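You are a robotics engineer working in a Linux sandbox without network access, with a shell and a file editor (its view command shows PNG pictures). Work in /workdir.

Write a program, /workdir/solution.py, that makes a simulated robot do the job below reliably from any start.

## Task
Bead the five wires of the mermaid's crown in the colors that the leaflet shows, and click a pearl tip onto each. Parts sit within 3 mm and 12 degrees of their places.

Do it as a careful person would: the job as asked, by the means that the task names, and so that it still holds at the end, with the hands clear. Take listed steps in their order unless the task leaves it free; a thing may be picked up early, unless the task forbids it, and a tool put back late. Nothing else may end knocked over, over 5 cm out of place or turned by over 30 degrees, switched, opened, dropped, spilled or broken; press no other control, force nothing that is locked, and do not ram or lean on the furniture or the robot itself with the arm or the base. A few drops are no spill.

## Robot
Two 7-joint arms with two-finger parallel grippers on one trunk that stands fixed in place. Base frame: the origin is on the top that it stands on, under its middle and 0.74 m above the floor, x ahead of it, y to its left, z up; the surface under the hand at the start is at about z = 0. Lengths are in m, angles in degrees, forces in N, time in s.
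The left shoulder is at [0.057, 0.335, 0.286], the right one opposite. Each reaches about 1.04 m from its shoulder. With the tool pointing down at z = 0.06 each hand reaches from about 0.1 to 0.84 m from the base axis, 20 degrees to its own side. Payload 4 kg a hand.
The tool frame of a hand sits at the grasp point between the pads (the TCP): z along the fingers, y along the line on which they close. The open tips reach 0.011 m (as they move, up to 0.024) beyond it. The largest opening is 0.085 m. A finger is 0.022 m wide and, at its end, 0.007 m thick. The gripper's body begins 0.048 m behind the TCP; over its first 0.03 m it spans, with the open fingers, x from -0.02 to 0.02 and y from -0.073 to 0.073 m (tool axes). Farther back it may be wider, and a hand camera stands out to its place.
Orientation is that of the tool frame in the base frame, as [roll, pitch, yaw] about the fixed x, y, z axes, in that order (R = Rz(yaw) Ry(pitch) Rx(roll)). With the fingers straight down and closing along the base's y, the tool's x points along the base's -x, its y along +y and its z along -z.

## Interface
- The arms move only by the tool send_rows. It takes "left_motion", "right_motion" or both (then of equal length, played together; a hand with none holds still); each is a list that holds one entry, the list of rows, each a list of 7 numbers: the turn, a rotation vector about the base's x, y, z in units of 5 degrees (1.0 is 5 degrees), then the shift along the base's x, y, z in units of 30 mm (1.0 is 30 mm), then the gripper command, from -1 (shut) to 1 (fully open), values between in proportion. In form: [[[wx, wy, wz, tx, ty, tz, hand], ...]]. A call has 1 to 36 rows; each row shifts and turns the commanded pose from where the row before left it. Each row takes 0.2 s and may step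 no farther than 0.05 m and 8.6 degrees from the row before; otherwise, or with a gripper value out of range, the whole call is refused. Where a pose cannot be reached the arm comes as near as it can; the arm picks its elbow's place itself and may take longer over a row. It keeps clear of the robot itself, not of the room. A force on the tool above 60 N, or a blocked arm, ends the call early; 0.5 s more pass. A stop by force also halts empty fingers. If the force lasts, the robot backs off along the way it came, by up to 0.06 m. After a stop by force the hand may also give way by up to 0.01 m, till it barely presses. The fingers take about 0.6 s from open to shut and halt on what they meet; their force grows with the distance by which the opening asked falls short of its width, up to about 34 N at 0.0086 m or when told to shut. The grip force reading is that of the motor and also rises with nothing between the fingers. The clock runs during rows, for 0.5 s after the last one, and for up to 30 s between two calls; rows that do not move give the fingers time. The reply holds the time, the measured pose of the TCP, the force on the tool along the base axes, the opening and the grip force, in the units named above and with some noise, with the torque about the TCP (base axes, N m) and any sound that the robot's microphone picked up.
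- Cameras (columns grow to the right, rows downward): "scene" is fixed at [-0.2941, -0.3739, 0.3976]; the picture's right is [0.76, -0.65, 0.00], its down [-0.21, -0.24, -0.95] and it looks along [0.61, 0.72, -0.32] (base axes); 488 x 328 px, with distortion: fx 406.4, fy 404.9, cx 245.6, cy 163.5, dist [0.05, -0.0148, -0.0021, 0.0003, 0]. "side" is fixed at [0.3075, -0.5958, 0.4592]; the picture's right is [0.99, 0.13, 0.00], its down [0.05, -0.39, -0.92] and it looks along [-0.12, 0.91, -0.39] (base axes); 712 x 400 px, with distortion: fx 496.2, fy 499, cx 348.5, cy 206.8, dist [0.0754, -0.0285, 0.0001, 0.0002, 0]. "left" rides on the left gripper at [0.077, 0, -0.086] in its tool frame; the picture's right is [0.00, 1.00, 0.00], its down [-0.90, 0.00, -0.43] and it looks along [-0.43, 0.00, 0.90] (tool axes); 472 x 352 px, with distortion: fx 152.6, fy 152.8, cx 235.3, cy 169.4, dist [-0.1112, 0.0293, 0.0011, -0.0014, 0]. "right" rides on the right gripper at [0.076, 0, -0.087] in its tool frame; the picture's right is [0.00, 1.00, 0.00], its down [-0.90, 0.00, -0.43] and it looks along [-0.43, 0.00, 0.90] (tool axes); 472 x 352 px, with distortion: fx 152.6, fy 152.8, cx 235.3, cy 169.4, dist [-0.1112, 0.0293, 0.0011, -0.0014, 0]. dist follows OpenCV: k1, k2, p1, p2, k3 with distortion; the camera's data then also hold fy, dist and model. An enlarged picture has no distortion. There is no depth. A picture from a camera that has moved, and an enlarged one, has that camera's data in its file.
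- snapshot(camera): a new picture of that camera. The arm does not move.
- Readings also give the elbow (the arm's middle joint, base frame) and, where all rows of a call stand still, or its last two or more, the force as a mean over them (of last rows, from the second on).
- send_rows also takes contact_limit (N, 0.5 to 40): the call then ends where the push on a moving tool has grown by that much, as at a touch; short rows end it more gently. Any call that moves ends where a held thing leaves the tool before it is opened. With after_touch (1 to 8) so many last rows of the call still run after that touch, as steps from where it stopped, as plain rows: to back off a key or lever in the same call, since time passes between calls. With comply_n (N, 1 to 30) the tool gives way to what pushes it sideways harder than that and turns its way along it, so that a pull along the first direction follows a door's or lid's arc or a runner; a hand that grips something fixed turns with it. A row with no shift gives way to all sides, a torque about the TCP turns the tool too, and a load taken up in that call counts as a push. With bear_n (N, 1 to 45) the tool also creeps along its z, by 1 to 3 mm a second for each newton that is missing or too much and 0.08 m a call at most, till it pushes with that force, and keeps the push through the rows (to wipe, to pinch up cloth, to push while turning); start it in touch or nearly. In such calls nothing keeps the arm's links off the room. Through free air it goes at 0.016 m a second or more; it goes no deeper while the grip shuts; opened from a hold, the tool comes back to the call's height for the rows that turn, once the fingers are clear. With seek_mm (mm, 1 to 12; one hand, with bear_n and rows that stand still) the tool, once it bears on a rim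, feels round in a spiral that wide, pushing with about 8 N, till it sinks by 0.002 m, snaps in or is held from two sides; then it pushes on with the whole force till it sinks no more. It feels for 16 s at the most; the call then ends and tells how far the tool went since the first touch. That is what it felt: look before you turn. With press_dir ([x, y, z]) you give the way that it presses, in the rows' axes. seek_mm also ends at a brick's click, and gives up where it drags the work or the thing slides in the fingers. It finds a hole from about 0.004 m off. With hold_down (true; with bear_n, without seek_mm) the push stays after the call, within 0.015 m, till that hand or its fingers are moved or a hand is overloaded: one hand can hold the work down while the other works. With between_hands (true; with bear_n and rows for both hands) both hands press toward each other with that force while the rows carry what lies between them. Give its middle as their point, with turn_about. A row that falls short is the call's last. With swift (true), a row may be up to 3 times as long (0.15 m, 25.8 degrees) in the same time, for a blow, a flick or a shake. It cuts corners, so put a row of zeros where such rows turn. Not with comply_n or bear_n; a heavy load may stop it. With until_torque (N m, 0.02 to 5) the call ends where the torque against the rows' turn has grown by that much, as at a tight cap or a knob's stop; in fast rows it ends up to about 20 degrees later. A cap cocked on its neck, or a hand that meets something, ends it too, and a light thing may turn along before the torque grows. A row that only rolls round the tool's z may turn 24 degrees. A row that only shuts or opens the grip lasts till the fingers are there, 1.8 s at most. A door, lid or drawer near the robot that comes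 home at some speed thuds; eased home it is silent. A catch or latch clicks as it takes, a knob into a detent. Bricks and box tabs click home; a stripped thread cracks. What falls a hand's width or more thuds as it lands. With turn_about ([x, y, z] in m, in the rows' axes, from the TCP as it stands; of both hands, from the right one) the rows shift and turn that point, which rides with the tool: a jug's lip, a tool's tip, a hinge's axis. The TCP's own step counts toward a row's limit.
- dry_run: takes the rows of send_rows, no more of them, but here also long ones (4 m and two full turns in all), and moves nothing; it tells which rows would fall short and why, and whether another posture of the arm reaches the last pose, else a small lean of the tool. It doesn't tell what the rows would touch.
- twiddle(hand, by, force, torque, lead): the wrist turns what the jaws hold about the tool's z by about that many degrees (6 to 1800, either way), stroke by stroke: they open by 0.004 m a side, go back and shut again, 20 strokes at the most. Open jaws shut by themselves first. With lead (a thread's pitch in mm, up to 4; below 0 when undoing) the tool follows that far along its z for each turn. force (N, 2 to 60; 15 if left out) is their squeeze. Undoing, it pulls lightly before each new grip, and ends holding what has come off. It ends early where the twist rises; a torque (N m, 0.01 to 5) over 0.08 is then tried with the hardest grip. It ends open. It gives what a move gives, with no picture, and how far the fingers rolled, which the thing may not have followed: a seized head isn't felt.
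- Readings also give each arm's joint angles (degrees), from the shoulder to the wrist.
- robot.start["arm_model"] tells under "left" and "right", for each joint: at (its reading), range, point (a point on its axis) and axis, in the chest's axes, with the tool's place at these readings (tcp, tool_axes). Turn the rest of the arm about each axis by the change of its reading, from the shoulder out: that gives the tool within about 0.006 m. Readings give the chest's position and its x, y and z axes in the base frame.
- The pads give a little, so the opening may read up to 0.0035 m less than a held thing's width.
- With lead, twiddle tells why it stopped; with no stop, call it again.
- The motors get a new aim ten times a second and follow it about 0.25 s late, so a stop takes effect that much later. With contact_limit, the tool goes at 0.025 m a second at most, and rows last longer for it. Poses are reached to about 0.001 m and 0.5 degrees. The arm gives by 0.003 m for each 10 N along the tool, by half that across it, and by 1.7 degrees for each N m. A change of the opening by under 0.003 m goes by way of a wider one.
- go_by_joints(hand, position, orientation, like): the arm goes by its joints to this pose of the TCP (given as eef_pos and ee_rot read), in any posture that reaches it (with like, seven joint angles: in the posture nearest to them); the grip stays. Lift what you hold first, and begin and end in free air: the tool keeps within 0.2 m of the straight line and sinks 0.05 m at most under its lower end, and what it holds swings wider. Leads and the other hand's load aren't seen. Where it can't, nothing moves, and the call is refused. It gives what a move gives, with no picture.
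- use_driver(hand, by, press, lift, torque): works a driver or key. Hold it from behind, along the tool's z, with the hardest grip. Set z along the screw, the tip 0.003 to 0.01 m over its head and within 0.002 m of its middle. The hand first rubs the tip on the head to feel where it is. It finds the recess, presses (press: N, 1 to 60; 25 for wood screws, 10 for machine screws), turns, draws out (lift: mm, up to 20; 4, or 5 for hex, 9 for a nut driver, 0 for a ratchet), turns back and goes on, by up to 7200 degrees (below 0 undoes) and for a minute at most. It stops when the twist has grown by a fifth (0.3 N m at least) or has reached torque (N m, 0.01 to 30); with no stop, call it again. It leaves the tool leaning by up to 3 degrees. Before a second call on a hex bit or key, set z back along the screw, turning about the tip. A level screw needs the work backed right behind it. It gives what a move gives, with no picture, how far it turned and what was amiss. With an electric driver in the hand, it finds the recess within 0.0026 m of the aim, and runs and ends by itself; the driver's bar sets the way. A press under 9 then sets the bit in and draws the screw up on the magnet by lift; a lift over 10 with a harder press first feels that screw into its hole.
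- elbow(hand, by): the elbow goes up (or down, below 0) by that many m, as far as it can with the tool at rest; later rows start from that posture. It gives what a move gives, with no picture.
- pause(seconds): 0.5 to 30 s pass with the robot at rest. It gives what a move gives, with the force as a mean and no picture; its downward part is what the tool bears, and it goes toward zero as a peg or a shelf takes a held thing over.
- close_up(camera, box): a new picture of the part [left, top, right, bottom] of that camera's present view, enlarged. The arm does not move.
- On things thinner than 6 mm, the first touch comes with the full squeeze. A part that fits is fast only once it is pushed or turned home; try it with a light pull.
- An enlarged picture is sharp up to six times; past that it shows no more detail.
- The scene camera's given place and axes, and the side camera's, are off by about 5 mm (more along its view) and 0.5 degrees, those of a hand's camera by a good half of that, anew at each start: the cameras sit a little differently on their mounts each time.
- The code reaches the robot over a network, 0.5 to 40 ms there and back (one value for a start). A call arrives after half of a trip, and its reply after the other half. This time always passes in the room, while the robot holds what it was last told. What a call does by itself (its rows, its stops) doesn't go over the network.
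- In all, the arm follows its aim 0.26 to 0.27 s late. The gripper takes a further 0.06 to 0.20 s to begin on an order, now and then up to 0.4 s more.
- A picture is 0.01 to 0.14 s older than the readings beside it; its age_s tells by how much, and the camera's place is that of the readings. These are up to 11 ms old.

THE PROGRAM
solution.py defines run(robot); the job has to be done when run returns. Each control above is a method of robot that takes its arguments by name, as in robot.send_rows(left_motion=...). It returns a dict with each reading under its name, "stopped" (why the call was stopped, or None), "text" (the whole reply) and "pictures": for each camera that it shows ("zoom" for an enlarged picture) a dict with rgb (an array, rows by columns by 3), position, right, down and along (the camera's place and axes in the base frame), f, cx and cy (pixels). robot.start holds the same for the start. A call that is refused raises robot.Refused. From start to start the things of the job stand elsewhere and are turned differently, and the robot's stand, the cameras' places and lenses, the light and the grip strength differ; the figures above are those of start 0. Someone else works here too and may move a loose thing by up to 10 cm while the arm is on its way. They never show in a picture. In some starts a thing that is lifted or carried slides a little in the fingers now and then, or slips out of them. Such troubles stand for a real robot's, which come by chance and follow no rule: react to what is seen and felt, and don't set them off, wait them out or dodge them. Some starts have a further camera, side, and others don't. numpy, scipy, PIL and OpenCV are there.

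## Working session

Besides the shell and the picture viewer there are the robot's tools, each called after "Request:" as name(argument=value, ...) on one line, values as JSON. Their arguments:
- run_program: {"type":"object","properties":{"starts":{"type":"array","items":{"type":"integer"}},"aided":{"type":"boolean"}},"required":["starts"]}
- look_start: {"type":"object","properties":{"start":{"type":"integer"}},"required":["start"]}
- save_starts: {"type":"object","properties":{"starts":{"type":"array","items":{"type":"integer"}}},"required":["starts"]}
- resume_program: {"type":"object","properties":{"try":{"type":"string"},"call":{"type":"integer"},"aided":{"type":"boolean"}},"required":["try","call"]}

Start 0 reads:
time_s: 0.0
left_eef_pos: [0.4261, 0.6202, 0.2621]
left_ee_rot: [-180.0, 0.0, 180.0]
left_wrist_force: [-0.3, 0.0, 0.6]
left_ft_torque: [0.01, 0.0, 0.02]
left_opening: 0.0852
left_grasp_force: 0.1
left_joint angles: [-31.2, 23.6, 11.1, 85.1, -4.6, 71.7, -137.2]
left_elbow: [0.2024, 0.4222, 0.6701]
right_eef_pos: [0.3761, 0.0046, 0.3204]
right_ee_rot: [180.0, 0.0, -180.0]
right_wrist_force: [-0.8, 0.3, 0.4]
right_ft_torque: [0.0, 0.01, 0.0]
right_opening: 0.085
right_grasp_force: 0.1
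right_joint angles: [47.1, 20.8, 1.0, 78.2, -0.4, 81.0, 133.9]
right_elbow: [0.1669, -0.2261, 0.6801]
chest position: [0.0, 0.0, 0.2859]
chest axes: [[1.0, -0.0002, 0.0], [0.0002, 1.0, 0.0], [0.0, 0.0, 1.0]]
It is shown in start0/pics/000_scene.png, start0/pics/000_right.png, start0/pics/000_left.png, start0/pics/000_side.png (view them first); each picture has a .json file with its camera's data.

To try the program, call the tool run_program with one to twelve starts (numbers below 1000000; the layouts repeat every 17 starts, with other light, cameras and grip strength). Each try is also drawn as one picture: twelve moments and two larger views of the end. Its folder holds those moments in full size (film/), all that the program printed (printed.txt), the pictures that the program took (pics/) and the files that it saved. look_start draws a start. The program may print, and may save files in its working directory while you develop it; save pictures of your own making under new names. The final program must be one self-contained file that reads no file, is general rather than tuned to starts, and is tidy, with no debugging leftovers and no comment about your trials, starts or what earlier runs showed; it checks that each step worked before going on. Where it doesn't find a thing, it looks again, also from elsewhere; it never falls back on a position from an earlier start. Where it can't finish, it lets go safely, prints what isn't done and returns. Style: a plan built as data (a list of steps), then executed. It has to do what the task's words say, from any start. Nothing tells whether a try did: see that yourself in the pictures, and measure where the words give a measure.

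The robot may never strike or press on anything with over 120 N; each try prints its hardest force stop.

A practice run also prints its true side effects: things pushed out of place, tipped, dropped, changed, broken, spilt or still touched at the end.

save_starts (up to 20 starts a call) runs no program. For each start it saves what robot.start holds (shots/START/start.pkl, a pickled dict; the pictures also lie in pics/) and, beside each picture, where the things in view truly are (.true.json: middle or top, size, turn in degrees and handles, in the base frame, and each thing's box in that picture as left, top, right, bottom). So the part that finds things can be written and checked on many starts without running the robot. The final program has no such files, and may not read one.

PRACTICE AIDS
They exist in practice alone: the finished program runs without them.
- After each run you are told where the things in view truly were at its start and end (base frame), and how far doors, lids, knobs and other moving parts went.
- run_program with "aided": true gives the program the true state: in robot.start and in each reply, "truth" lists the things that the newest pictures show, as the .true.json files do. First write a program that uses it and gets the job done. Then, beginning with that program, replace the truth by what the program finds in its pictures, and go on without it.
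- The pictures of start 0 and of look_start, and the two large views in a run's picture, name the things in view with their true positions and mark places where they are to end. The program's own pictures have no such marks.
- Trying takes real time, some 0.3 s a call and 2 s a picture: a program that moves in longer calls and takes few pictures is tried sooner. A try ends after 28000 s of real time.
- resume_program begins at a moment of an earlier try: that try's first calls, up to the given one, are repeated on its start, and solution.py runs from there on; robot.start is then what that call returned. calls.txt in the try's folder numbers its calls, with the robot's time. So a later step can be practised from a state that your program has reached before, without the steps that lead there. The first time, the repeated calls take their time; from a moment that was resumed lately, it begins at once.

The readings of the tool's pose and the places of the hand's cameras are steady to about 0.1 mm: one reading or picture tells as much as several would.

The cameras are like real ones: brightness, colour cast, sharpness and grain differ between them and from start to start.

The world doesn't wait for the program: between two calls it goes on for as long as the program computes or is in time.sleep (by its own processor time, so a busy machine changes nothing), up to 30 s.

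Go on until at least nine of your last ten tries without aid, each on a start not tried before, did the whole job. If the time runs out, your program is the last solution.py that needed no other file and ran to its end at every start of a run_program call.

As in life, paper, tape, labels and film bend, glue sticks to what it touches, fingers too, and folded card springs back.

```bash
cd /workdir; ls -laR . | head -60; for f in start0/pics/*.json; do echo $f; cat $f; echo; done; nproc; free -g; python3 --version
```

```text
.:
total 16
drwxr-xr-x  4 agent agent 4096 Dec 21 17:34 .
drwxr-xr-x 22 root  root  4096 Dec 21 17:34 ..
drwxr-xr-x  2 agent agent 4096 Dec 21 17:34 pics
drwxr-xr-x  3 agent agent 4096 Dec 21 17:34 start0

./pics:
total 8
drwxr-xr-x 2 agent agent 4096 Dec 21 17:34 .
drwxr-xr-x 4 agent agent 4096 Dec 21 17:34 ..

./start0:
total 12
drwxr-xr-x 3 agent agent 4096 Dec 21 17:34 .
drwxr-xr-x 4 agent agent 4096 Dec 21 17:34 ..
drwxr-xr-x 2 agent agent 4096 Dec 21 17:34 pics

./start0/pics:
total 1060
drwxr-xr-x 2 agent agent   4096 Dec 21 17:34 .
drwxr-xr-x 3 agent agent   4096 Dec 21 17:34 ..
-rw-r--r-- 1 agent agent    274 Jan  1  1970 000_left.json
-rw-r--r-- 1 agent agent 219640 Jan  1  1970 000_left.png
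-rw-r--r-- 1 agent agent    273 Jan  1  1970 000_right.json
-rw-r--r-- 1 agent agent 242399 Jan  1  1970 000_right.png
-rw-r--r-- 1 agent agent    275 Jan  1  1970 000_scene.json
-rw-r--r-- 1 agent agent 230285 Jan  1  1970 000_scene.png
-rw-r--r-- 1 agent agent    275 Jan  1  1970 000_side.json
-rw-r--r-- 1 agent agent 356784 Jan  1  1970 000_side.png
start0/pics/000_left.json
{"position": [0.3493, 0.6203, 0.3481], "right": [0.0009, 1.0, 0.0006], "down": [0.9018, -0.0011, 0.4322], "along": [0.4322, 0.0001, -0.9018], "f": 152.6, "cx": 235.3, "cy": 169.4, "fy": 152.8, "dist": [-0.1112, 0.0293, 0.0011, -0.0014, 0], "model": "radial", "age_s": 0.044}
start0/pics/000_right.json
{"position": [0.3003, 0.0039, 0.4061], "right": [0.001, 1.0, 0.0008], "down": [0.9017, -0.0013, 0.4322], "along": [0.4322, 0.0003, -0.9017], "f": 152.6, "cx": 235.3, "cy": 169.4, "fy": 152.8, "dist": [-0.1112, 0.0293, 0.0011, -0.0014, 0], "model": "radial", "age_s": 0.019}
start0/pics/000_scene.json
{"position": [-0.2941, -0.3739, 0.3976], "right": [0.7627, -0.6468, 0.0], "down": [-0.2063, -0.2433, -0.9477], "along": [0.613, 0.7228, -0.319], "f": 406.4, "cx": 245.6, "cy": 163.5, "fy": 404.9, "dist": [0.05, -0.0148, -0.0021, 0.0003, 0], "model": "radial", "age_s": 0.031}
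start0/pics/000_side.json
{"position": [0.3075, -0.5958, 0.4592], "right": [0.9911, 0.133, 0.0], "down": [0.0522, -0.3889, -0.9198], "along": [-0.1224, 0.9116, -0.3923], "f": 496.2, "cx": 348.5, "cy": 206.8, "fy": 499.0, "dist": [0.0754, -0.0285, 0.0001, 0.0002, 0], "model": "radial", "age_s": 0.021}
2
               total        used        free      shared  buff/cache   available
Mem:               3           0           3           0           0           3
Swap:              0           0           0
Python 3.13.15
```

View /workdir/start0/pics/000_scene.png

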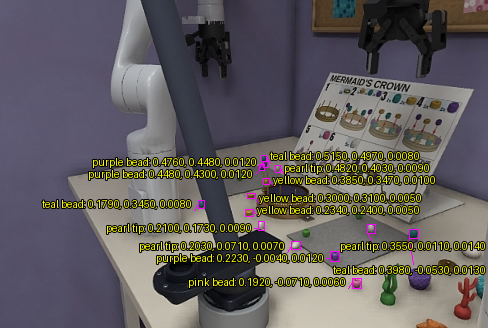

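View /workdir/start0/pics/000_right.png

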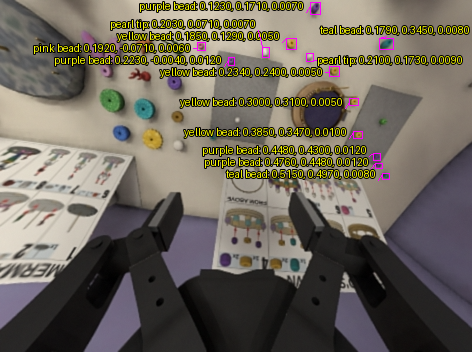

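View /workdir/start0/pics/000_left.png

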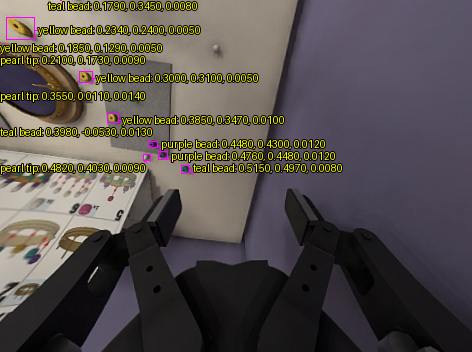

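View /workdir/start0/pics/000_side.png

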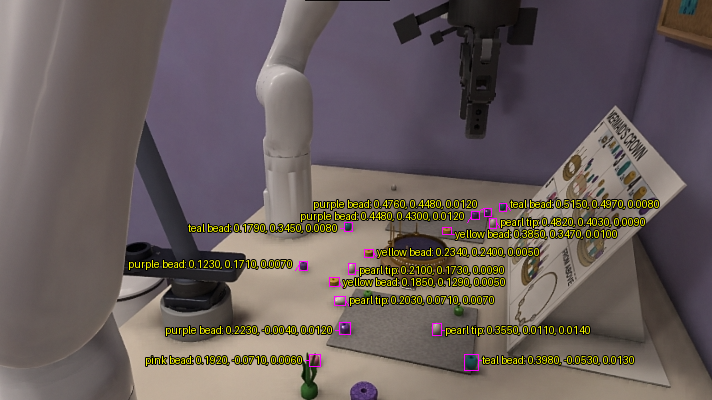

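Request:
save_starts(starts=[0,1,2,3,4,5,6,7,8,9,10,11,12,13,14,15,16])

```text
shots/0: start.pkl, pics/000_scene.true.json, pics/000_right.true.json, pics/000_left.true.json, pics/000_side.true.json
shots/1: start.pkl, pics/000_scene.true.json, pics/000_right.true.json, pics/000_left.true.json, pics/000_side.true.json
shots/2: start.pkl, pics/000_scene.true.json, pics/000_right.true.json, pics/000_left.true.json, pics/000_side.true.json
shots/3: start.pkl, pics/000_scene.true.json, pics/000_right.true.json, pics/000_left.true.json, pics/000_side.true.json
shots/4: start.pkl, pics/000_scene.true.json, pics/000_right.true.json, pics/000_left.true.json, pics/000_side.true.json
shots/5: start.pkl, pics/000_scene.true.json, pics/000_right.true.json, pics/000_left.true.json, pics/000_side.true.json
shots/6: start.pkl, pics/000_scene.true.json, pics/000_right.true.json, pics/000_left.true.json, pics/000_side.true.json
shots/7: start.pkl, pics/000_scene.true.json, pics/000_right.true.json, pics/000_left.true.json, pics/000_side.true.json
shots/8: start.pkl, pics/000_scene.true.json, pics/000_right.true.json, pics/000_left.true.json, pics/000_side.true.json
shots/9: start.pkl, pics/000_scene.true.json, pics/000_right.true.json, pics/000_left.true.json, pics/000_side.true.json
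shots/10: start.pkl, pics/000_scene.true.json, pics/000_right.true.json, pics/000_left.true.json, pics/000_side.true.json
shots/11: start.pkl, pics/000_scene.true.json, pics/000_right.true.json, pics/000_left.true.json, pics/000_side.true.json
shots/12: start.pkl, pics/000_scene.true.json, pics/000_right.true.json, pics/000_left.true.json, pics/000_side.true.json
shots/13: start.pkl, pics/000_scene.true.json, pics/000_right.true.json, pics/000_left.true.json, pics/000_side.true.json
shots/14: start.pkl, pics/000_scene.true.json, pics/000_right.true.json, pics/000_left.true.json, pics/000_side.true.json
shots/15: start.pkl, pics/000_scene.true.json, pics/000_right.true.json, pics/000_left.true.json, pics/000_side.true.json
shots/16: start.pkl, pics/000_scene.true.json, pics/000_right.true.json, pics/000_left.true.json, pics/000_side.true.json
```

```bash
cd /workdir; ls shots/0 shots/0/pics; cat shots/0/pics/000_right.true.json; echo; cat shots/0/pics/000_side.true.json; python3 -c "
import pickle
d=pickle.load(open('shots/0/start.pkl','rb'))
for k,v in d.items():
    if k=='pictures':
        for c,p in v.items(): print(c,{a:(b if a!='rgb' else b.shape) for a,b in p.items()})
    else: print(k,repr(v))
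"
```

```text
shots/0:
pics
start.pkl

shots/0/pics:
000_left.json
000_left.png
000_left.true.json
000_right.json
000_right.png
000_right.true.json
000_scene.json
000_scene.png
000_scene.true.json
000_side.json
000_side.png
000_side.true.json
{"time_s": 0.0, "things": [{"name": "purple bead", "centre": [0.123, 0.171, 0.007], "size": [0.015, 0.015, 0.014], "yaw": -155.0, "tilt": 0, "foot_top_z": [0.0, 0.014], "box": [310, 2, 320, 14]}, {"name": "teal bead", "centre": [0.179, 0.345, 0.008], "size": [0.016, 0.016, 0.016], "yaw": -61.0, "tilt": 0, "foot_top_z": [0.0, 0.016], "box": [379, 38, 393, 49]}, {"name": "yellow bead", "centre": [0.385, 0.347, 0.01], "size": [0.018, 0.018, 0.01], "yaw": -146.0, "tilt": 0, "foot_top_z": [0.005, 0.015], "box": [353, 131, 362, 138]}, {"name": "purple bead", "centre": [0.223, -0.004, 0.012], "size": [0.015, 0.015, 0.014], "yaw": -174.0, "tilt": 0, "foot_top_z": [0.005, 0.019], "box": [228, 57, 234, 65]}, {"name": "yellow bead", "centre": [0.234, 0.24, 0.005], "size": [0.018, 0.018, 0.01], "yaw": -87.0, "tilt": 0, "foot_top_z": [0.0, 0.01], "box": [329, 66, 339, 76]}, {"name": "teal bead", "centre": [0.515, 0.497, 0.008], "size": [0.016, 0.016, 0.016], "yaw": 123.0, "tilt": 0, "foot_top_z": [0.0, 0.016], "box": [382, 173, 389, 179]}, {"name": "yellow bead", "centre": [0.3, 0.31, 0.005], "size": [0.018, 0.018, 0.01], "yaw": 43.0, "tilt": 0, "foot_top_z": [0.0, 0.01], "box": [349, 98, 358, 105]}, {"name": "pink bead", "centre": [0.192, -0.071, 0.006], "size": [0.014, 0.014, 0.012], "yaw": 51.0, "tilt": 0, "foot_top_z": [0.0, 0.012], "box": [197, 42, 205, 50]}, {"name": "teal bead", "centre": [0.398, -0.053, 0.013], "size": [0.016, 0.016, 0.016], "yaw": 89.0, "tilt": 0, "foot_top_z": [0.005, 0.021]}, {"name": "yellow bead", "centre": [0.185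, 0.129, 0.005], "size": [0.018, 0.018, 0.01], "yaw": -8.0, "tilt": 0, "foot_top_z": [0.0, 0.01], "box": [286, 38, 296, 49]}, {"name": "purple bead", "centre": [0.476, 0.448, 0.012], "size": [0.015, 0.015, 0.014], "yaw": 124.0, "tilt": 0, "foot_top_z": [0.005, 0.019], "box": [375, 163, 382, 168]}, {"name": "purple bead", "centre": [0.448, 0.43, 0.012], "size": [0.015, 0.015, 0.014], "yaw": 74.0, "tilt": 0, "foot_top_z": [0.005, 0.019], "box": [373, 153, 380, 160]}, {"name": "pearl tip", "centre": [0.482, 0.403, 0.009], "size": [0.014, 0.014, 0.018], "yaw": -170.0, "tilt": 0, "foot_top_z": [0.0, 0.018]}, {"name": "pearl tip", "centre": [0.21, 0.173, 0.009], "size": [0.014, 0.014, 0.018], "yaw": -125.0, "tilt": 0, "foot_top_z": [0.0, 0.018], "box": [306, 53, 313, 61]}, {"name": "pearl tip", "centre": [0.355, 0.011, 0.014], "size": [0.014, 0.014, 0.018], "yaw": 128.0, "tilt": 0, "foot_top_z": [0.005, 0.023]}, {"name": "pearl tip", "centre": [0.203, 0.071, 0.007], "size": [0.014, 0.014, 0.018], "yaw": -74.0, "tilt": 88, "foot_top_z": [-0.002, 0.015], "box": [262, 47, 269, 57]}]}
{"time_s": 0.0, "things": [{"name": "purple bead", "centre": [0.123, 0.171, 0.007], "size": [0.015, 0.015, 0.014], "yaw": -155.0, "tilt": 0, "foot_top_z": [0.0, 0.014], "box": [299, 261, 307, 270]}, {"name": "teal bead", "centre": [0.179, 0.345, 0.008], "size": [0.016, 0.016, 0.016], "yaw": -61.0, "tilt": 0, "foot_top_z": [0.0, 0.016], "box": [344, 222, 352, 231]}, {"name": "yellow bead", "centre": [0.385, 0.347, 0.01], "size": [0.018, 0.018, 0.01], "yaw": -146.0, "tilt": 0, "foot_top_z": [0.005, 0.015], "box": [442, 227, 451, 234]}, {"name": "purple bead", "centre": [0.223, -0.004, 0.012], "size": [0.015, 0.015, 0.014], "yaw": -174.0, "tilt": 0, "foot_top_z": [0.005, 0.019], "box": [339, 322, 350, 334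]}, {"name": "yellow bead", "centre": [0.234, 0.24, 0.005], "size": [0.018, 0.018, 0.01], "yaw": -87.0, "tilt": 0, "foot_top_z": [0.0, 0.01], "box": [364, 249, 373, 257]}, {"name": "teal bead", "centre": [0.515, 0.497, 0.008], "size": [0.016, 0.016, 0.016], "yaw": 123.0, "tilt": 0, "foot_top_z": [0.0, 0.016], "box": [499, 203, 506, 211]}, {"name": "yellow bead", "centre": [0.3, 0.31, 0.005], "size": [0.018, 0.018, 0.01], "yaw": 43.0, "tilt": 0, "foot_top_z": [0.0, 0.01]}, {"name": "pink bead", "centre": [0.192, -0.071, 0.006], "size": [0.014, 0.014, 0.012], "yaw": 51.0, "tilt": 0, "foot_top_z": [0.0, 0.012], "box": [309, 354, 320, 366]}, {"name": "teal bead", "centre": [0.398, -0.053, 0.013], "size": [0.016, 0.016, 0.016], "yaw": 89.0, "tilt": 0, "foot_top_z": [0.005, 0.021], "box": [464, 354, 478, 370]}, {"name": "yellow bead", "centre": [0.185, 0.129, 0.005], "size": [0.018, 0.018, 0.01], "yaw": -8.0, "tilt": 0, "foot_top_z": [0.0, 0.01], "box": [329, 277, 339, 286]}, {"name": "purple bead", "centre": [0.476, 0.448, 0.012], "size": [0.015, 0.015, 0.014], "yaw": 124.0, "tilt": 0, "foot_top_z": [0.005, 0.019], "box": [484, 208, 491, 216]}, {"name": "purple bead", "centre": [0.448, 0.43, 0.012], "size": [0.015, 0.015, 0.014], "yaw": 74.0, "tilt": 0, "foot_top_z": [0.005, 0.019], "box": [471, 211, 479, 219]}, {"name": "pearl tip", "centre": [0.482, 0.403, 0.009], "size": [0.014, 0.014, 0.018], "yaw": -170.0, "tilt": 0, "foot_top_z": [0.0, 0.018], "box": [489, 218, 496, 228]}, {"name": "pearl tip", "centre": [0.21, 0.173, 0.009], "size": [0.014, 0.014, 0.018], "yaw": -125.0, "tilt": 0, "foot_top_z": [0.0, 0.018], "box": [348, 263, 355, 274]}, {"name": "pearl tip", "centre": [0.355, 0.011, 0.014], "size": [0.014, 0.014, 0.018], "yaw": 128.0, "tilt": 0, "foot_top_z": [0.005,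 0.023], "box": [432, 323, 441, 335]}, {"name": "pearl tip", "centre": [0.203, 0.071, 0.007], "size": [0.014, 0.014, 0.018], "yaw": -74.0, "tilt": 88, "foot_top_z": [-0.002, 0.015], "box": [334, 296, 345, 305]}]}stopped None
text 'time_s: 0.0\nleft_eef_pos: [0.4261, 0.6202, 0.2621]\nleft_ee_rot: [-180.0, 0.0, 180.0]\nleft_wrist_force: [-0.3, 0.0, 0.6]\nleft_ft_torque: [0.01, 0.0, 0.02]\nleft_opening: 0.0852\nleft_grasp_force: 0.1\nleft_joint angles: [-31.2, 23.6, 11.1, 85.1, -4.6, 71.7, -137.2]\nleft_elbow: [0.2024, 0.4222, 0.6701]\nright_eef_pos: [0.3761, 0.0046, 0.3204]\nright_ee_rot: [180.0, 0.0, -180.0]\nright_wrist_force: [-0.8, 0.3, 0.4]\nright_ft_torque: [0.0, 0.01, 0.0]\nright_opening: 0.085\nright_grasp_force: 0.1\nright_joint angles: [47.1, 20.8, 1.0, 78.2, -0.4, 81.0, 133.9]\nright_elbow: [0.1669, -0.2261, 0.6801]\nchest position: [0.0, 0.0, 0.2859]\nchest axes: [[1.0, -0.0002, 0.0], [0.0002, 1.0, 0.0], [0.0, 0.0, 1.0]]'
time_s 0.0
left_eef_pos [0.4261, 0.6202, 0.2621]
left_ee_rot [-180.0, 0.0, 180.0]
left_wrist_force [-0.3, 0.0, 0.6]
left_ft_torque [0.01, 0.0, 0.02]
left_opening 0.0852
left_grasp_force 0.1
left_joint angles [-31.2, 23.6, 11.1, 85.1, -4.6, 71.7, -137.2]
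left_elbow [0.2024, 0.4222, 0.6701]
right_eef_pos [0.3761, 0.0046, 0.3204]
right_ee_rot [180.0, 0.0, -180.0]
right_wrist_force [-0.8, 0.3, 0.4]
right_ft_torque [0.0, 0.01, 0.0]
right_opening 0.085
right_grasp_force 0.1
right_joint angles [47.1, 20.8, 1.0, 78.2, -0.4, 81.0, 133.9]
right_elbow [0.1669, -0.2261, 0.6801]
chest position [0.0, 0.0, 0.2859]
chest axes [[1.0, -0.0002, 0.0], [0.0002, 1.0, 0.0], [0.0, 0.0, 1.0]]
scene {'position': array([-0.2941, -0.3739,  0.3976]), 'right': array([ 0.7627, -0.6468,  0.    ]), 'down': array([-0.2063, -0.2433, -0.9477]), 'along': array([ 0.613 ,  0.7228, -0.319 ]), 'f': 406.4, 'cx': 245.6, 'cy': 163.5, 'fy': 404.9, 'dist': array([ 0.05  , -0.0148, -0.0021,  0.0003,  0.    ]), 'model': 'radial', 'age_s': 0.031, 'rgb': (328, 488, 3)}
right {'position': array([0.3003, 0.0039, 0.4061]), 'right': array([1.e-03, 1.e+00, 8.e-04]), 'down': array([ 0.9017, -0.0013,  0.4322]), 'along': array([ 4.322e-01,  3.000e-04, -9.017e-01]), 'f': 152.6, 'cx': 235.3, 'cy': 169.4, 'fy': 152.8, 'dist': array([-0.1112,  0.0293,  0.0011, -0.0014,  0.    ]), 'model': 'radial', 'age_s': 0.019, 'rgb': (352, 472, 3)}
left {'position': array([0.3493, 0.6203, 0.3481]), 'right': array([9.e-04, 1.e+00, 6.e-04]), 'down': array([ 0.9018, -0.0011,  0.4322]), 'along': array([ 4.322e-01,  1.000e-04, -9.018e-01]), 'f': 152.6, 'cx': 235.3, 'cy': 169.4, 'fy': 152.8, 'dist': array([-0.1112,  0.0293,  0.0011, -0.0014,  0.    ]), 'model': 'radial', 'age_s': 0.044, 'rgb': (352, 472, 3)}
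side {'position': array([ 0.3075, -0.5958,  0.4592]), 'right': array([0.9911, 0.133 , 0.    ]), 'down': array([ 0.0522, -0.3889, -0.9198]), 'along': array([-0.1224,  0.9116, -0.3923]), 'f': 496.2, 'cx': 348.5, 'cy': 206.8, 'fy': 499.0, 'dist': array([ 0.0754, -0.0285,  0.0001,  0.0002,  0.    ]), 'model': 'radial', 'age_s': 0.021, 'rgb': (400, 712, 3)}
arm_model {'left': {'at': [-31.15, 23.63, 11.06, 85.13, -4.64, 71.68, -137.23], 'range': [[-175.0, 175.0], [-126.0, 126.0], [-175.0, 175.0], [2.0, 145.0], [-175.0, 175.0], [-117.0, 117.0], [-175.0, 175.0]], 'point': [[0.06, 0.33, -0.1283], [0.0572, 0.3346, 0.0], [0.1261, 0.3837, 0.1928], [0.2024, 0.4225, 0.385], [0.3519, 0.5521, 0.3191], [0.4258, 0.6203, 0.2858], [0.426, 0.6202, 0.1184]], 'axis': [[0.0, 0.0, -1.0], [-0.5173, 0.8558, 0.0], [0.343, 0.2073, 0.9162], [-0.6581, 0.749, 0.0769], [0.697, 0.6447, -0.3141], [-0.679, 0.7341, 0.0001], [0.0002, 0.0003, -1.0]], 'slides': [False, False, False, False, False, False, False], 'tcp': [0.426, 0.6202, -0.0237], 'tool_axes': [[-1.0, 0.0001, -0.0002], [0.0001, 1.0, 0.0003], [0.0002, 0.0003, -1.0]]}, 'right': {'at': [47.12, 20.83, 0.98, 78.18, -0.38, 80.96, 133.85], 'range': [[-175.0, 175.0], [-126.0, 126.0], [-175.0, 175.0], [2.0, 145.0], [-175.0, 175.0], [-117.0, 117.0], [-175.0, 175.0]], 'point': [[0.06, -0.33, -0.1283], [0.0639, -0.3337, 0.0], [0.1195, -0.2832, 0.1967], [0.1658, -0.224, 0.3933], [0.3038, -0.0711, 0.3606], [0.3762, 0.0045, 0.344], [0.3761, 0.0047, 0.1766]], 'axis': [[0.0, 0.0, 1.0], [-0.7327, 0.6805, 0.0], [-0.242, -0.2605, -0.9347], [-0.7218, 0.6921, -0.0061], [-0.6843, -0.7122, 0.1566], [-0.7211, 0.6929, 0.0004], [-0.0001, -0.0007, 1.0]], 'slides': [False, False, False, False, False, False, False], 'tcp': [0.3761, 0.0048, 0.0345], 'tool_axes': [[-1.0, 0.0001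, -0.0001], [0.0001, 1.0, 0.0007], [0.0001, 0.0007, -1.0]]}}
```

```bash
cd /workdir; mkdir -p v; cat > montage.py <<'E'
import pickle,sys,numpy as np
from PIL import Image
def load(s): return pickle.load(open(f'shots/{s}/start.pkl','rb'))
if __name__=='__main__':
    for s in range(17):
        d=load(s)
        P=d['pictures']
        print(s,list(P),d['left_eef_pos'],d['left_ee_rot'],d['right_eef_pos'],d['right_ee_rot'],d['chest position'],{c:P[c]['rgb'].shape for c in P},P['right']['f'],P['scene']['position'])
        W=Image.new('RGB',(1900,1500))
        pos={'scene':(0,0),'side':(976,0),'right':(0,750),'left':(950,750)}
        for c in P:
            im=Image.fromarray(P[c]['rgb']); k=min(2,924/im.width) if c=='side' else 2
            W.paste(im.resize((int(im.width*k),int(im.height*k)),Image.LANCZOS),pos[c])
        W.save(f'v/s{s}.png')
E
python3 montage.py
```

```text
0 ['scene', 'right', 'left', 'side'] [0.4261, 0.6202, 0.2621] [-180.0, 0.0, 180.0] [0.3761, 0.0046, 0.3204] [180.0, 0.0, -180.0] [0.0, 0.0, 0.2859] {'scene': (328, 488, 3), 'right': (352, 472, 3), 'left': (352, 472, 3), 'side': (400, 712, 3)} 152.6 [-0.2941 -0.3739  0.3976]
1 ['scene', 'right', 'left', 'side'] [0.4044, 0.5625, 0.3297] [-180.0, 0.0, 180.0] [0.3716, 0.06, 0.3069] [-180.0, 0.0, 180.0] [0.0, 0.0001, 0.2857] {'scene': (328, 488, 3), 'right': (352, 472, 3), 'left': (352, 472, 3), 'side': (400, 712, 3)} 152.6 [-0.083  -0.3474  0.753 ]
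2 ['scene', 'right', 'left', 'side'] [0.4567, 0.5555, 0.2769] [180.0, 0.0, -180.0] [0.3759, -0.0009, 0.2903] [180.0, 0.0, -180.0] [-0.0, -0.0, 0.2858] {'scene': (328, 488, 3), 'right': (352, 472, 3), 'left': (352, 472, 3), 'side': (400, 712, 3)} 152.6 [ 0.3869 -0.5547  0.6611]
3 ['scene', 'right', 'left', 'side'] [0.458, 0.4618, 0.3205] [-180.0, 0.0, -180.0] [0.3756, 0.0235, 0.2943] [180.0, 0.0, -180.0] [0.0001, -0.0001, 0.2859] {'scene': (328, 488, 3), 'right': (352, 472, 3), 'left': (352, 472, 3), 'side': (400, 712, 3)} 152.6 [ 0.3876 -0.6975  0.4543]
4 ['scene', 'right', 'left', 'side'] [0.457, 0.0503, 0.371] [-179.9, 0.0, 180.0] [0.4448, -0.4322, 0.3101] [-180.0, 0.0, 180.0] [-0.0, -0.0, 0.2856] {'scene': (328, 488, 3), 'right': (352, 472, 3), 'left': (352, 472, 3), 'side': (400, 712, 3)} 152.6 [ 0.1941 -0.9147  0.6987]
5 ['scene', 'right', 'left', 'side'] [0.4595, -0.0066, 0.3707] [-180.0, 0.0, 179.9] [0.4503, -0.4364, 0.3205] [-179.9, 0.1, 180.0] [-0.0001, 0.0002, 0.2858] {'scene': (328, 488, 3), 'right': (352, 472, 3), 'left': (352, 472, 3), 'side': (400, 712, 3)} 152.6 [ 0.235  -0.8518  0.6305]
6 ['scene', 'right', 'left', 'side'] [0.4763, 0.4215, 0.3201] [-180.0, 0.0, 180.0] [0.3762, 0.0054, 0.2845] [-180.0, 0.0, 180.0] [0.0, 0.0002, 0.2858] {'scene': (328, 488, 3), 'right': (352, 472, 3), 'left': (352, 472, 3), 'side': (400, 712, 3)} 152.6 [-0.2235 -0.4241  0.6573]
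7 ['scene', 'right', 'left', 'side'] [0.5427, -0.0258, 0.3047] [-180.0, 0.0, 180.0] [0.4055, -0.4646, 0.2973] [180.0, 0.0, -180.0] [0.0003, 0.0001, 0.2858] {'scene': (328, 488, 3), 'right': (352, 472, 3), 'left': (352, 472, 3), 'side': (400, 712, 3)} 152.6 [-0.0589 -0.505   0.8894]
8 ['scene', 'right', 'left', 'side'] [0.4019, 0.4811, 0.3645] [-180.0, 0.0, 180.0] [0.3759, 0.0141, 0.304] [-180.0, 0.0, -180.0] [-0.0, -0.0001, 0.2857] {'scene': (328, 488, 3), 'right': (352, 472, 3), 'left': (352, 472, 3), 'side': (400, 712, 3)} 152.6 [ 0.3232 -0.4033  0.8792]
9 ['scene', 'right', 'left', 'side'] [0.4596, 0.4132, 0.3006] [180.0, 0.0, -180.0] [0.3746, -0.034, 0.3698] [180.0, 0.0, 180.0] [-0.0001, 0.0001, 0.286] {'scene': (328, 488, 3), 'right': (352, 472, 3), 'left': (352, 472, 3), 'side': (400, 712, 3)} 152.6 [ 0.2977 -0.6055  0.4753]
10 ['scene', 'right', 'left', 'side'] [0.4789, 0.4247, 0.282] [180.0, 0.1, 180.0] [0.3721, -0.0572, 0.3445] [-180.0, 0.0, 180.0] [-0.0, 0.0003, 0.2858] {'scene': (328, 488, 3), 'right': (352, 472, 3), 'left': (352, 472, 3), 'side': (400, 712, 3)} 152.6 [-0.2564 -0.3935  0.6779]
11 ['scene', 'right', 'left', 'side'] [0.4118, 0.6296, 0.2837] [-180.0, 0.0, 180.0] [0.3707, 0.0645, 0.2895] [179.9, 0.0, 180.0] [-0.0, -0.0, 0.2859] {'scene': (328, 488, 3), 'right': (352, 472, 3), 'left': (352, 472, 3), 'side': (400, 712, 3)} 152.6 [ 0.2419 -0.7075  0.3786]
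12 ['scene', 'right', 'left', 'side'] [0.5077, 0.5129, 0.2994] [180.0, 0.0, -180.0] [0.3752, -0.0265, 0.362] [-180.0, 0.0, 180.0] [-0.0001, -0.0001, 0.2857] {'scene': (328, 488, 3), 'right': (352, 472, 3), 'left': (352, 472, 3), 'side': (400, 712, 3)} 152.6 [-0.1795 -0.2712  0.667 ]
13 ['scene', 'right', 'left', 'side'] [0.4552, -0.0637, 0.3709] [-180.0, 0.0, -180.0] [0.4173, -0.4681, 0.3135] [180.0, 0.1, 180.0] [-0.0001, -0.0001, 0.2857] {'scene': (328, 488, 3), 'right': (352, 472, 3), 'left': (352, 472, 3), 'side': (400, 712, 3)} 152.6 [-0.0409 -0.0138  1.0244]
14 ['scene', 'right', 'left', 'side'] [0.4598, 0.0127, 0.3641] [-180.0, 0.0, 180.0] [0.4585, -0.4277, 0.3486] [-180.0, 0.0, 180.0] [0.0001, 0.0, 0.2856] {'scene': (328, 488, 3), 'right': (352, 472, 3), 'left': (352, 472, 3), 'side': (400, 712, 3)} 152.6 [-0.093 -0.005  0.805]
15 ['scene', 'right', 'left', 'side'] [0.42, 0.5058, 0.3572] [-180.0, 0.1, -180.0] [0.3747, -0.0341, 0.3239] [180.0, 0.0, -180.0] [-0.0, 0.0, 0.2857] {'scene': (328, 488, 3), 'right': (352, 472, 3), 'left': (352, 472, 3), 'side': (400, 712, 3)} 152.6 [ 0.3847 -0.7072  0.3887]
16 ['scene', 'right', 'left', 'side'] [0.4267, 0.41, 0.3378] [-179.9, 0.0, -180.0] [0.376, 0.01, 0.2778] [-180.0, 0.0, 180.0] [0.0, -0.0, 0.2858] {'scene': (328, 488, 3), 'right': (352, 472, 3), 'left': (352, 472, 3), 'side': (400, 712, 3)} 152.6 [ 0.4449 -0.5462  0.4102]
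```

View /workdir/v/s0.png

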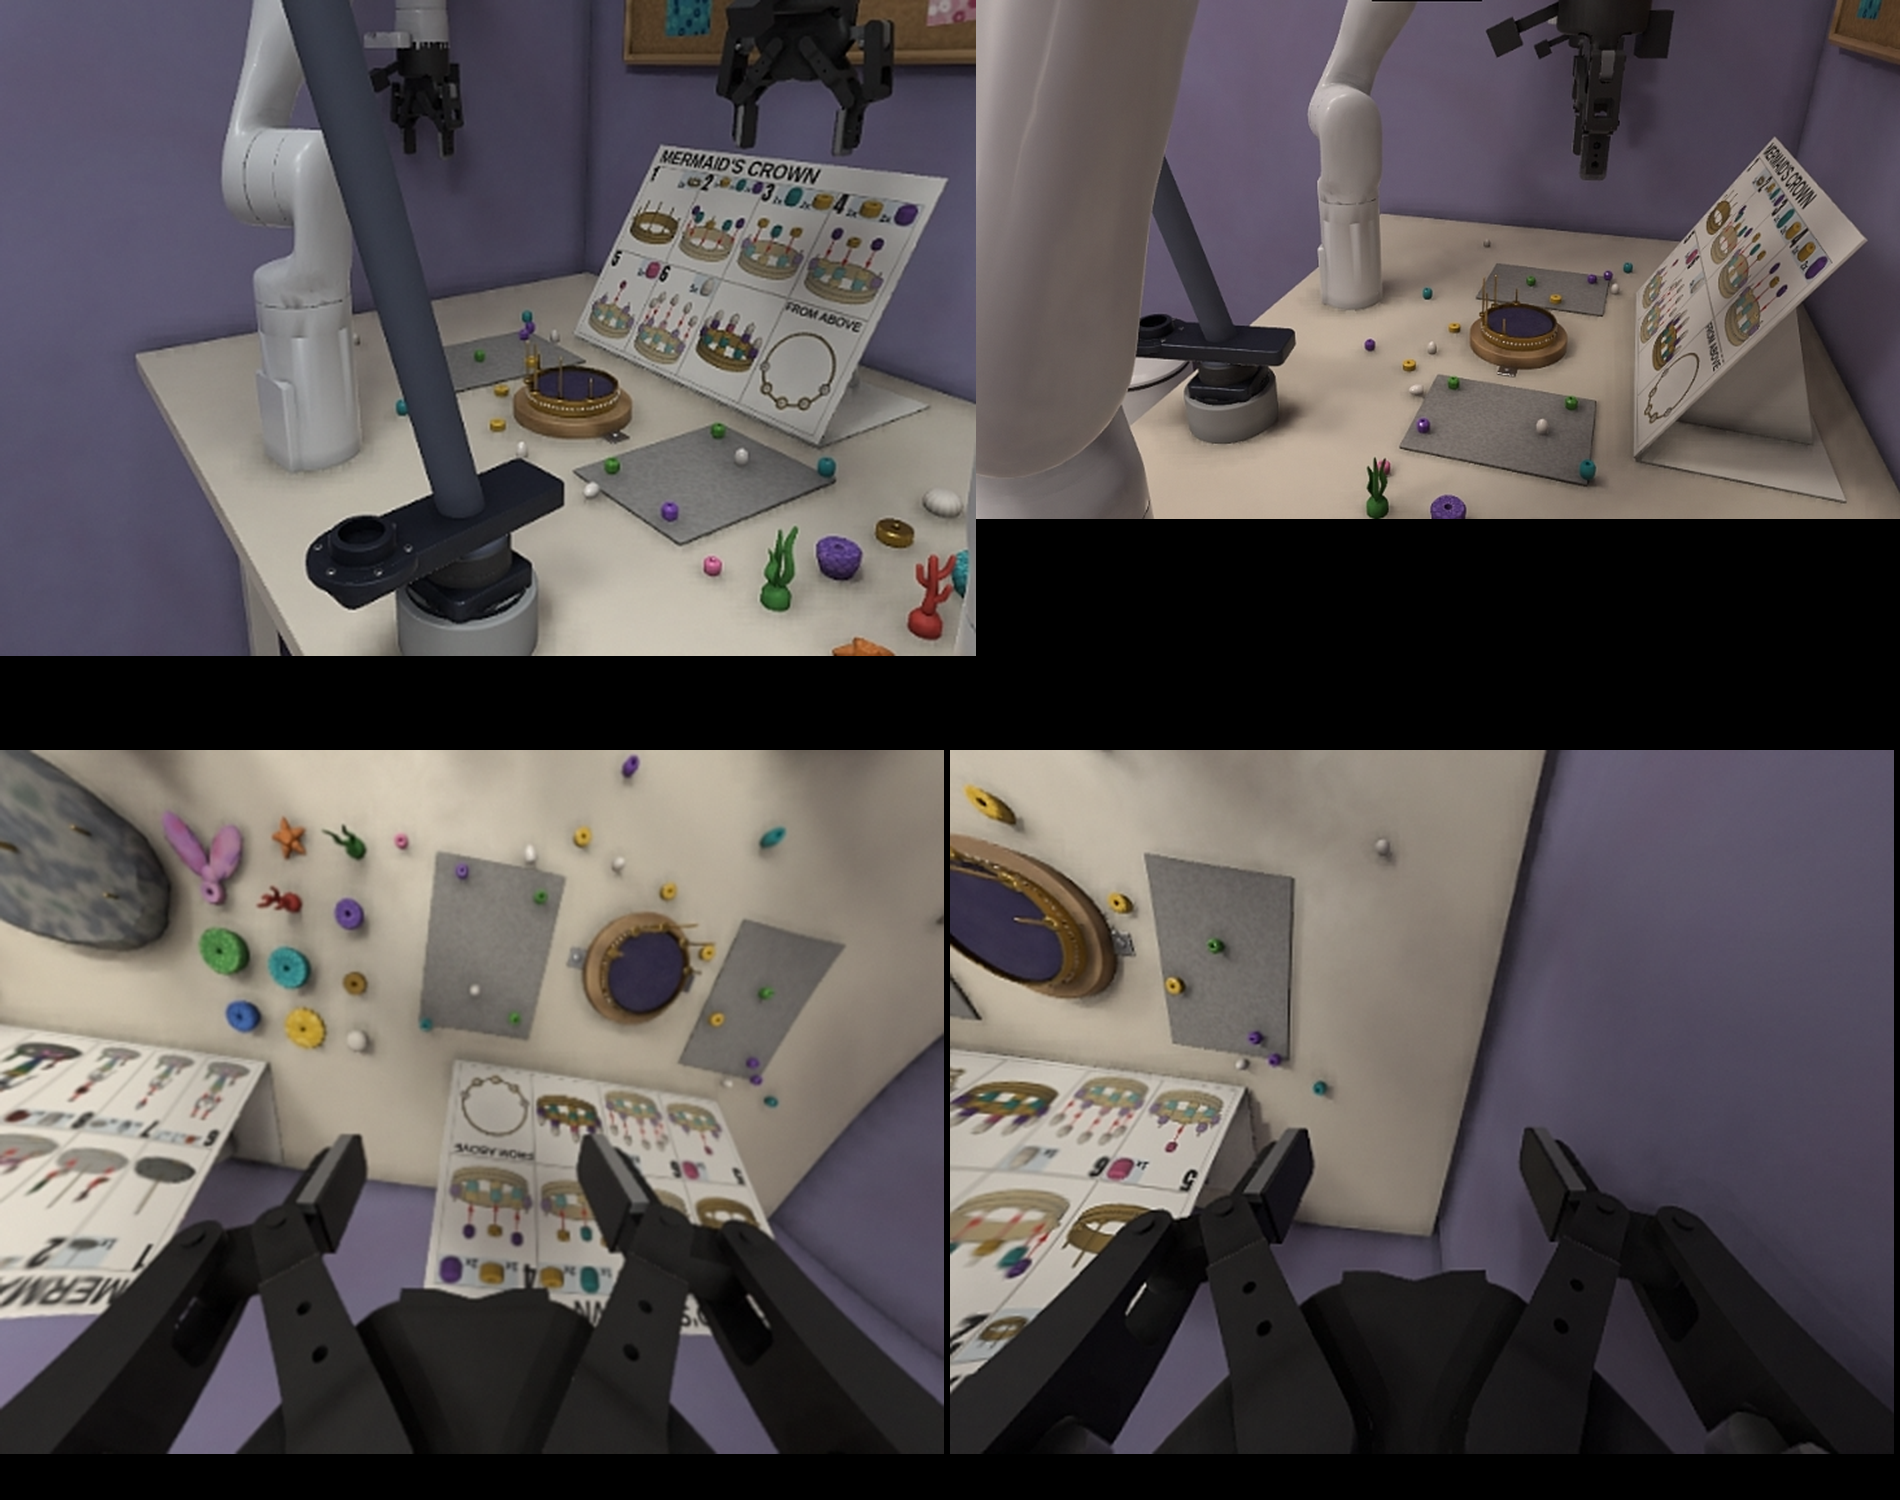

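```bash
cd /workdir; cat > m2.py <<'E'
from montage import *
import json,collections
for cam,name in (('side','side'),('scene','scene')):
  for part,rng in enumerate((range(1,9),range(9,17))):
    W=Image.new('RGB',(712*3,400*3) if cam=='side' else (650*3,437*3))
    for i,s in enumerate(rng):
        im=Image.fromarray(load(s)['pictures'][cam]['rgb'])
        if cam=='scene': im=im.resize((650,437),Image.LANCZOS)
        W.paste(im,((i%3)*im.width,(i//3)*im.height))
    W.save(f'v/{name}{part}.png')
for s in range(17):
    T={}
    for c in ('scene','side','left','right'):
        for t in json.load(open(f'shots/{s}/pics/000_{c}.true.json'))['things']:
            T[tuple(t['centre'])]=t
    print(s,dict(collections.Counter((t['name'],tuple(t['size'])) for t in T.values())), [(t['name'],t['tilt']) for t in T.values() if t['tilt']>2])
    C=np.array(list(T)); print('   ',C.min(0),C.max(0))
E
python3 m2.py
```

```text
0 {('purple bead', (0.015, 0.015, 0.014)): 4, ('teal bead', (0.016, 0.016, 0.016)): 3, ('yellow bead', (0.018, 0.018, 0.01)): 4, ('pink bead', (0.014, 0.014, 0.012)): 1, ('pearl tip', (0.014, 0.014, 0.018)): 4} [('pearl tip', 88)]
    [ 0.123 -0.071  0.005] [0.515 0.497 0.014]
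1 {('purple bead', (0.015, 0.015, 0.014)): 4, ('teal bead', (0.016, 0.016, 0.016)): 3, ('yellow bead', (0.018, 0.018, 0.01)): 4, ('pink bead', (0.014, 0.014, 0.012)): 1, ('pearl tip', (0.014, 0.014, 0.018)): 4} [('teal bead', 88), ('yellow bead', 30)]
    [ 0.116 -0.071  0.005] [0.479 0.571 0.012]
2 {('purple bead', (0.015, 0.015, 0.014)): 4, ('teal bead', (0.016, 0.016, 0.016)): 3, ('yellow bead', (0.018, 0.018, 0.01)): 4, ('pink bead', (0.014, 0.014, 0.012)): 1, ('pearl tip', (0.014, 0.014, 0.018)): 4} []
    [ 0.088 -0.11   0.005] [0.509 0.576 0.014]
3 {('purple bead', (0.015, 0.015, 0.014)): 4, ('teal bead', (0.016, 0.016, 0.016)): 3, ('yellow bead', (0.018, 0.018, 0.01)): 4, ('pink bead', (0.014, 0.014, 0.012)): 1, ('pearl tip', (0.014, 0.014, 0.018)): 4} [('yellow bead', 19)]
    [ 0.123 -0.13   0.005] [0.554 0.522 0.014]
4 {('purple bead', (0.015, 0.015, 0.014)): 4, ('teal bead', (0.016, 0.016, 0.016)): 3, ('yellow bead', (0.018, 0.018, 0.01)): 4, ('pink bead', (0.014, 0.014, 0.012)): 1, ('pearl tip', (0.014, 0.014, 0.018)): 4} []
    [ 0.035 -0.38   0.005] [0.49  0.263 0.012]
5 {('purple bead', (0.015, 0.015, 0.014)): 4, ('teal bead', (0.016, 0.016, 0.016)): 3, ('yellow bead', (0.018, 0.018, 0.01)): 4, ('pink bead', (0.014, 0.014, 0.012)): 1, ('pearl tip', (0.014, 0.014, 0.018)): 4} []
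    [ 0.112 -0.381  0.005] [0.447 0.266 0.014]
6 {('purple bead', (0.015, 0.015, 0.014)): 4, ('teal bead', (0.016, 0.016, 0.016)): 3, ('yellow bead', (0.018, 0.018, 0.01)): 4, ('pink bead', (0.014, 0.014, 0.012)): 1, ('pearl tip', (0.014, 0.014, 0.018)): 4} []
    [ 0.1   -0.107  0.005] [0.469 0.554 0.014]
7 {('purple bead', (0.015, 0.015, 0.014)): 4, ('teal bead', (0.016, 0.016, 0.016)): 3, ('yellow bead', (0.018, 0.018, 0.01)): 4, ('pink bead', (0.014, 0.014, 0.012)): 1, ('pearl tip', (0.014, 0.014, 0.018)): 4} [('teal bead', 92), ('pearl tip', 94)]
    [ 0.102 -0.358  0.005] [0.524 0.214 0.01 ]
8 {('purple bead', (0.015, 0.015, 0.014)): 4, ('teal bead', (0.016, 0.016, 0.016)): 3, ('yellow bead', (0.018, 0.018, 0.01)): 4, ('pink bead', (0.014, 0.014, 0.012)): 1, ('pearl tip', (0.014, 0.014, 0.018)): 4} []
    [ 0.052 -0.071  0.005] [0.526 0.51  0.012]
9 {('purple bead', (0.015, 0.015, 0.014)): 4, ('teal bead', (0.016, 0.016, 0.016)): 3, ('yellow bead', (0.018, 0.018, 0.01)): 4, ('pink bead', (0.014, 0.014, 0.012)): 1, ('pearl tip', (0.014, 0.014, 0.018)): 4} [('yellow bead', 34), ('pink bead', 90), ('yellow bead', 31)]
    [ 0.112 -0.073  0.005] [0.55  0.554 0.012]
10 {('purple bead', (0.015, 0.015, 0.014)): 3, ('teal bead', (0.016, 0.016, 0.016)): 3, ('yellow bead', (0.018, 0.018, 0.01)): 4, ('pink bead', (0.014, 0.014, 0.012)): 1, ('pearl tip', (0.014, 0.014, 0.018)): 5} []
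    [ 0.116 -0.097  0.005] [0.446 0.547 0.014]
11 {('purple bead', (0.015, 0.015, 0.014)): 4, ('teal bead', (0.016, 0.016, 0.016)): 3, ('yellow bead', (0.018, 0.018, 0.01)): 4, ('pink bead', (0.014, 0.014, 0.012)): 1, ('pearl tip', (0.014, 0.014, 0.018)): 4} []
    [ 0.07  -0.085  0.005] [0.48  0.573 0.014]
12 {('purple bead', (0.015, 0.015, 0.014)): 4, ('teal bead', (0.016, 0.016, 0.016)): 3, ('yellow bead', (0.018, 0.018, 0.01)): 4, ('pink bead', (0.014, 0.014, 0.012)): 1, ('pearl tip', (0.014, 0.014, 0.018)): 4} [('yellow bead', 18)]
    [ 0.128 -0.079  0.005] [0.459 0.555 0.014]
13 {('purple bead', (0.015, 0.015, 0.014)): 4, ('teal bead', (0.016, 0.016, 0.016)): 3, ('yellow bead', (0.018, 0.018, 0.01)): 4, ('pink bead', (0.014, 0.014, 0.012)): 1, ('pearl tip', (0.014, 0.014, 0.018)): 4} []
    [ 0.141 -0.375  0.005] [0.546 0.271 0.014]
14 {('purple bead', (0.015, 0.015, 0.014)): 4, ('teal bead', (0.016, 0.016, 0.016)): 3, ('yellow bead', (0.018, 0.018, 0.01)): 4, ('pink bead', (0.014, 0.014, 0.012)): 1, ('pearl tip', (0.014, 0.014, 0.018)): 4} [('purple bead', 90)]
    [ 0.097 -0.332  0.005] [0.528 0.286 0.013]
15 {('purple bead', (0.015, 0.015, 0.014)): 4, ('teal bead', (0.016, 0.016, 0.016)): 3, ('yellow bead', (0.018, 0.018, 0.01)): 4, ('pink bead', (0.014, 0.014, 0.012)): 1, ('pearl tip', (0.014, 0.014, 0.018)): 4} []
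    [ 0.066 -0.105  0.005] [0.5   0.548 0.014]
16 {('purple bead', (0.015, 0.015, 0.014)): 4, ('teal bead', (0.016, 0.016, 0.016)): 3, ('yellow bead', (0.018, 0.018, 0.01)): 4, ('pink bead', (0.014, 0.014, 0.012)): 1, ('pearl tip', (0.014, 0.014, 0.018)): 4} [('pearl tip', 88)]
    [ 0.126 -0.092  0.005] [0.487 0.513 0.013]
```

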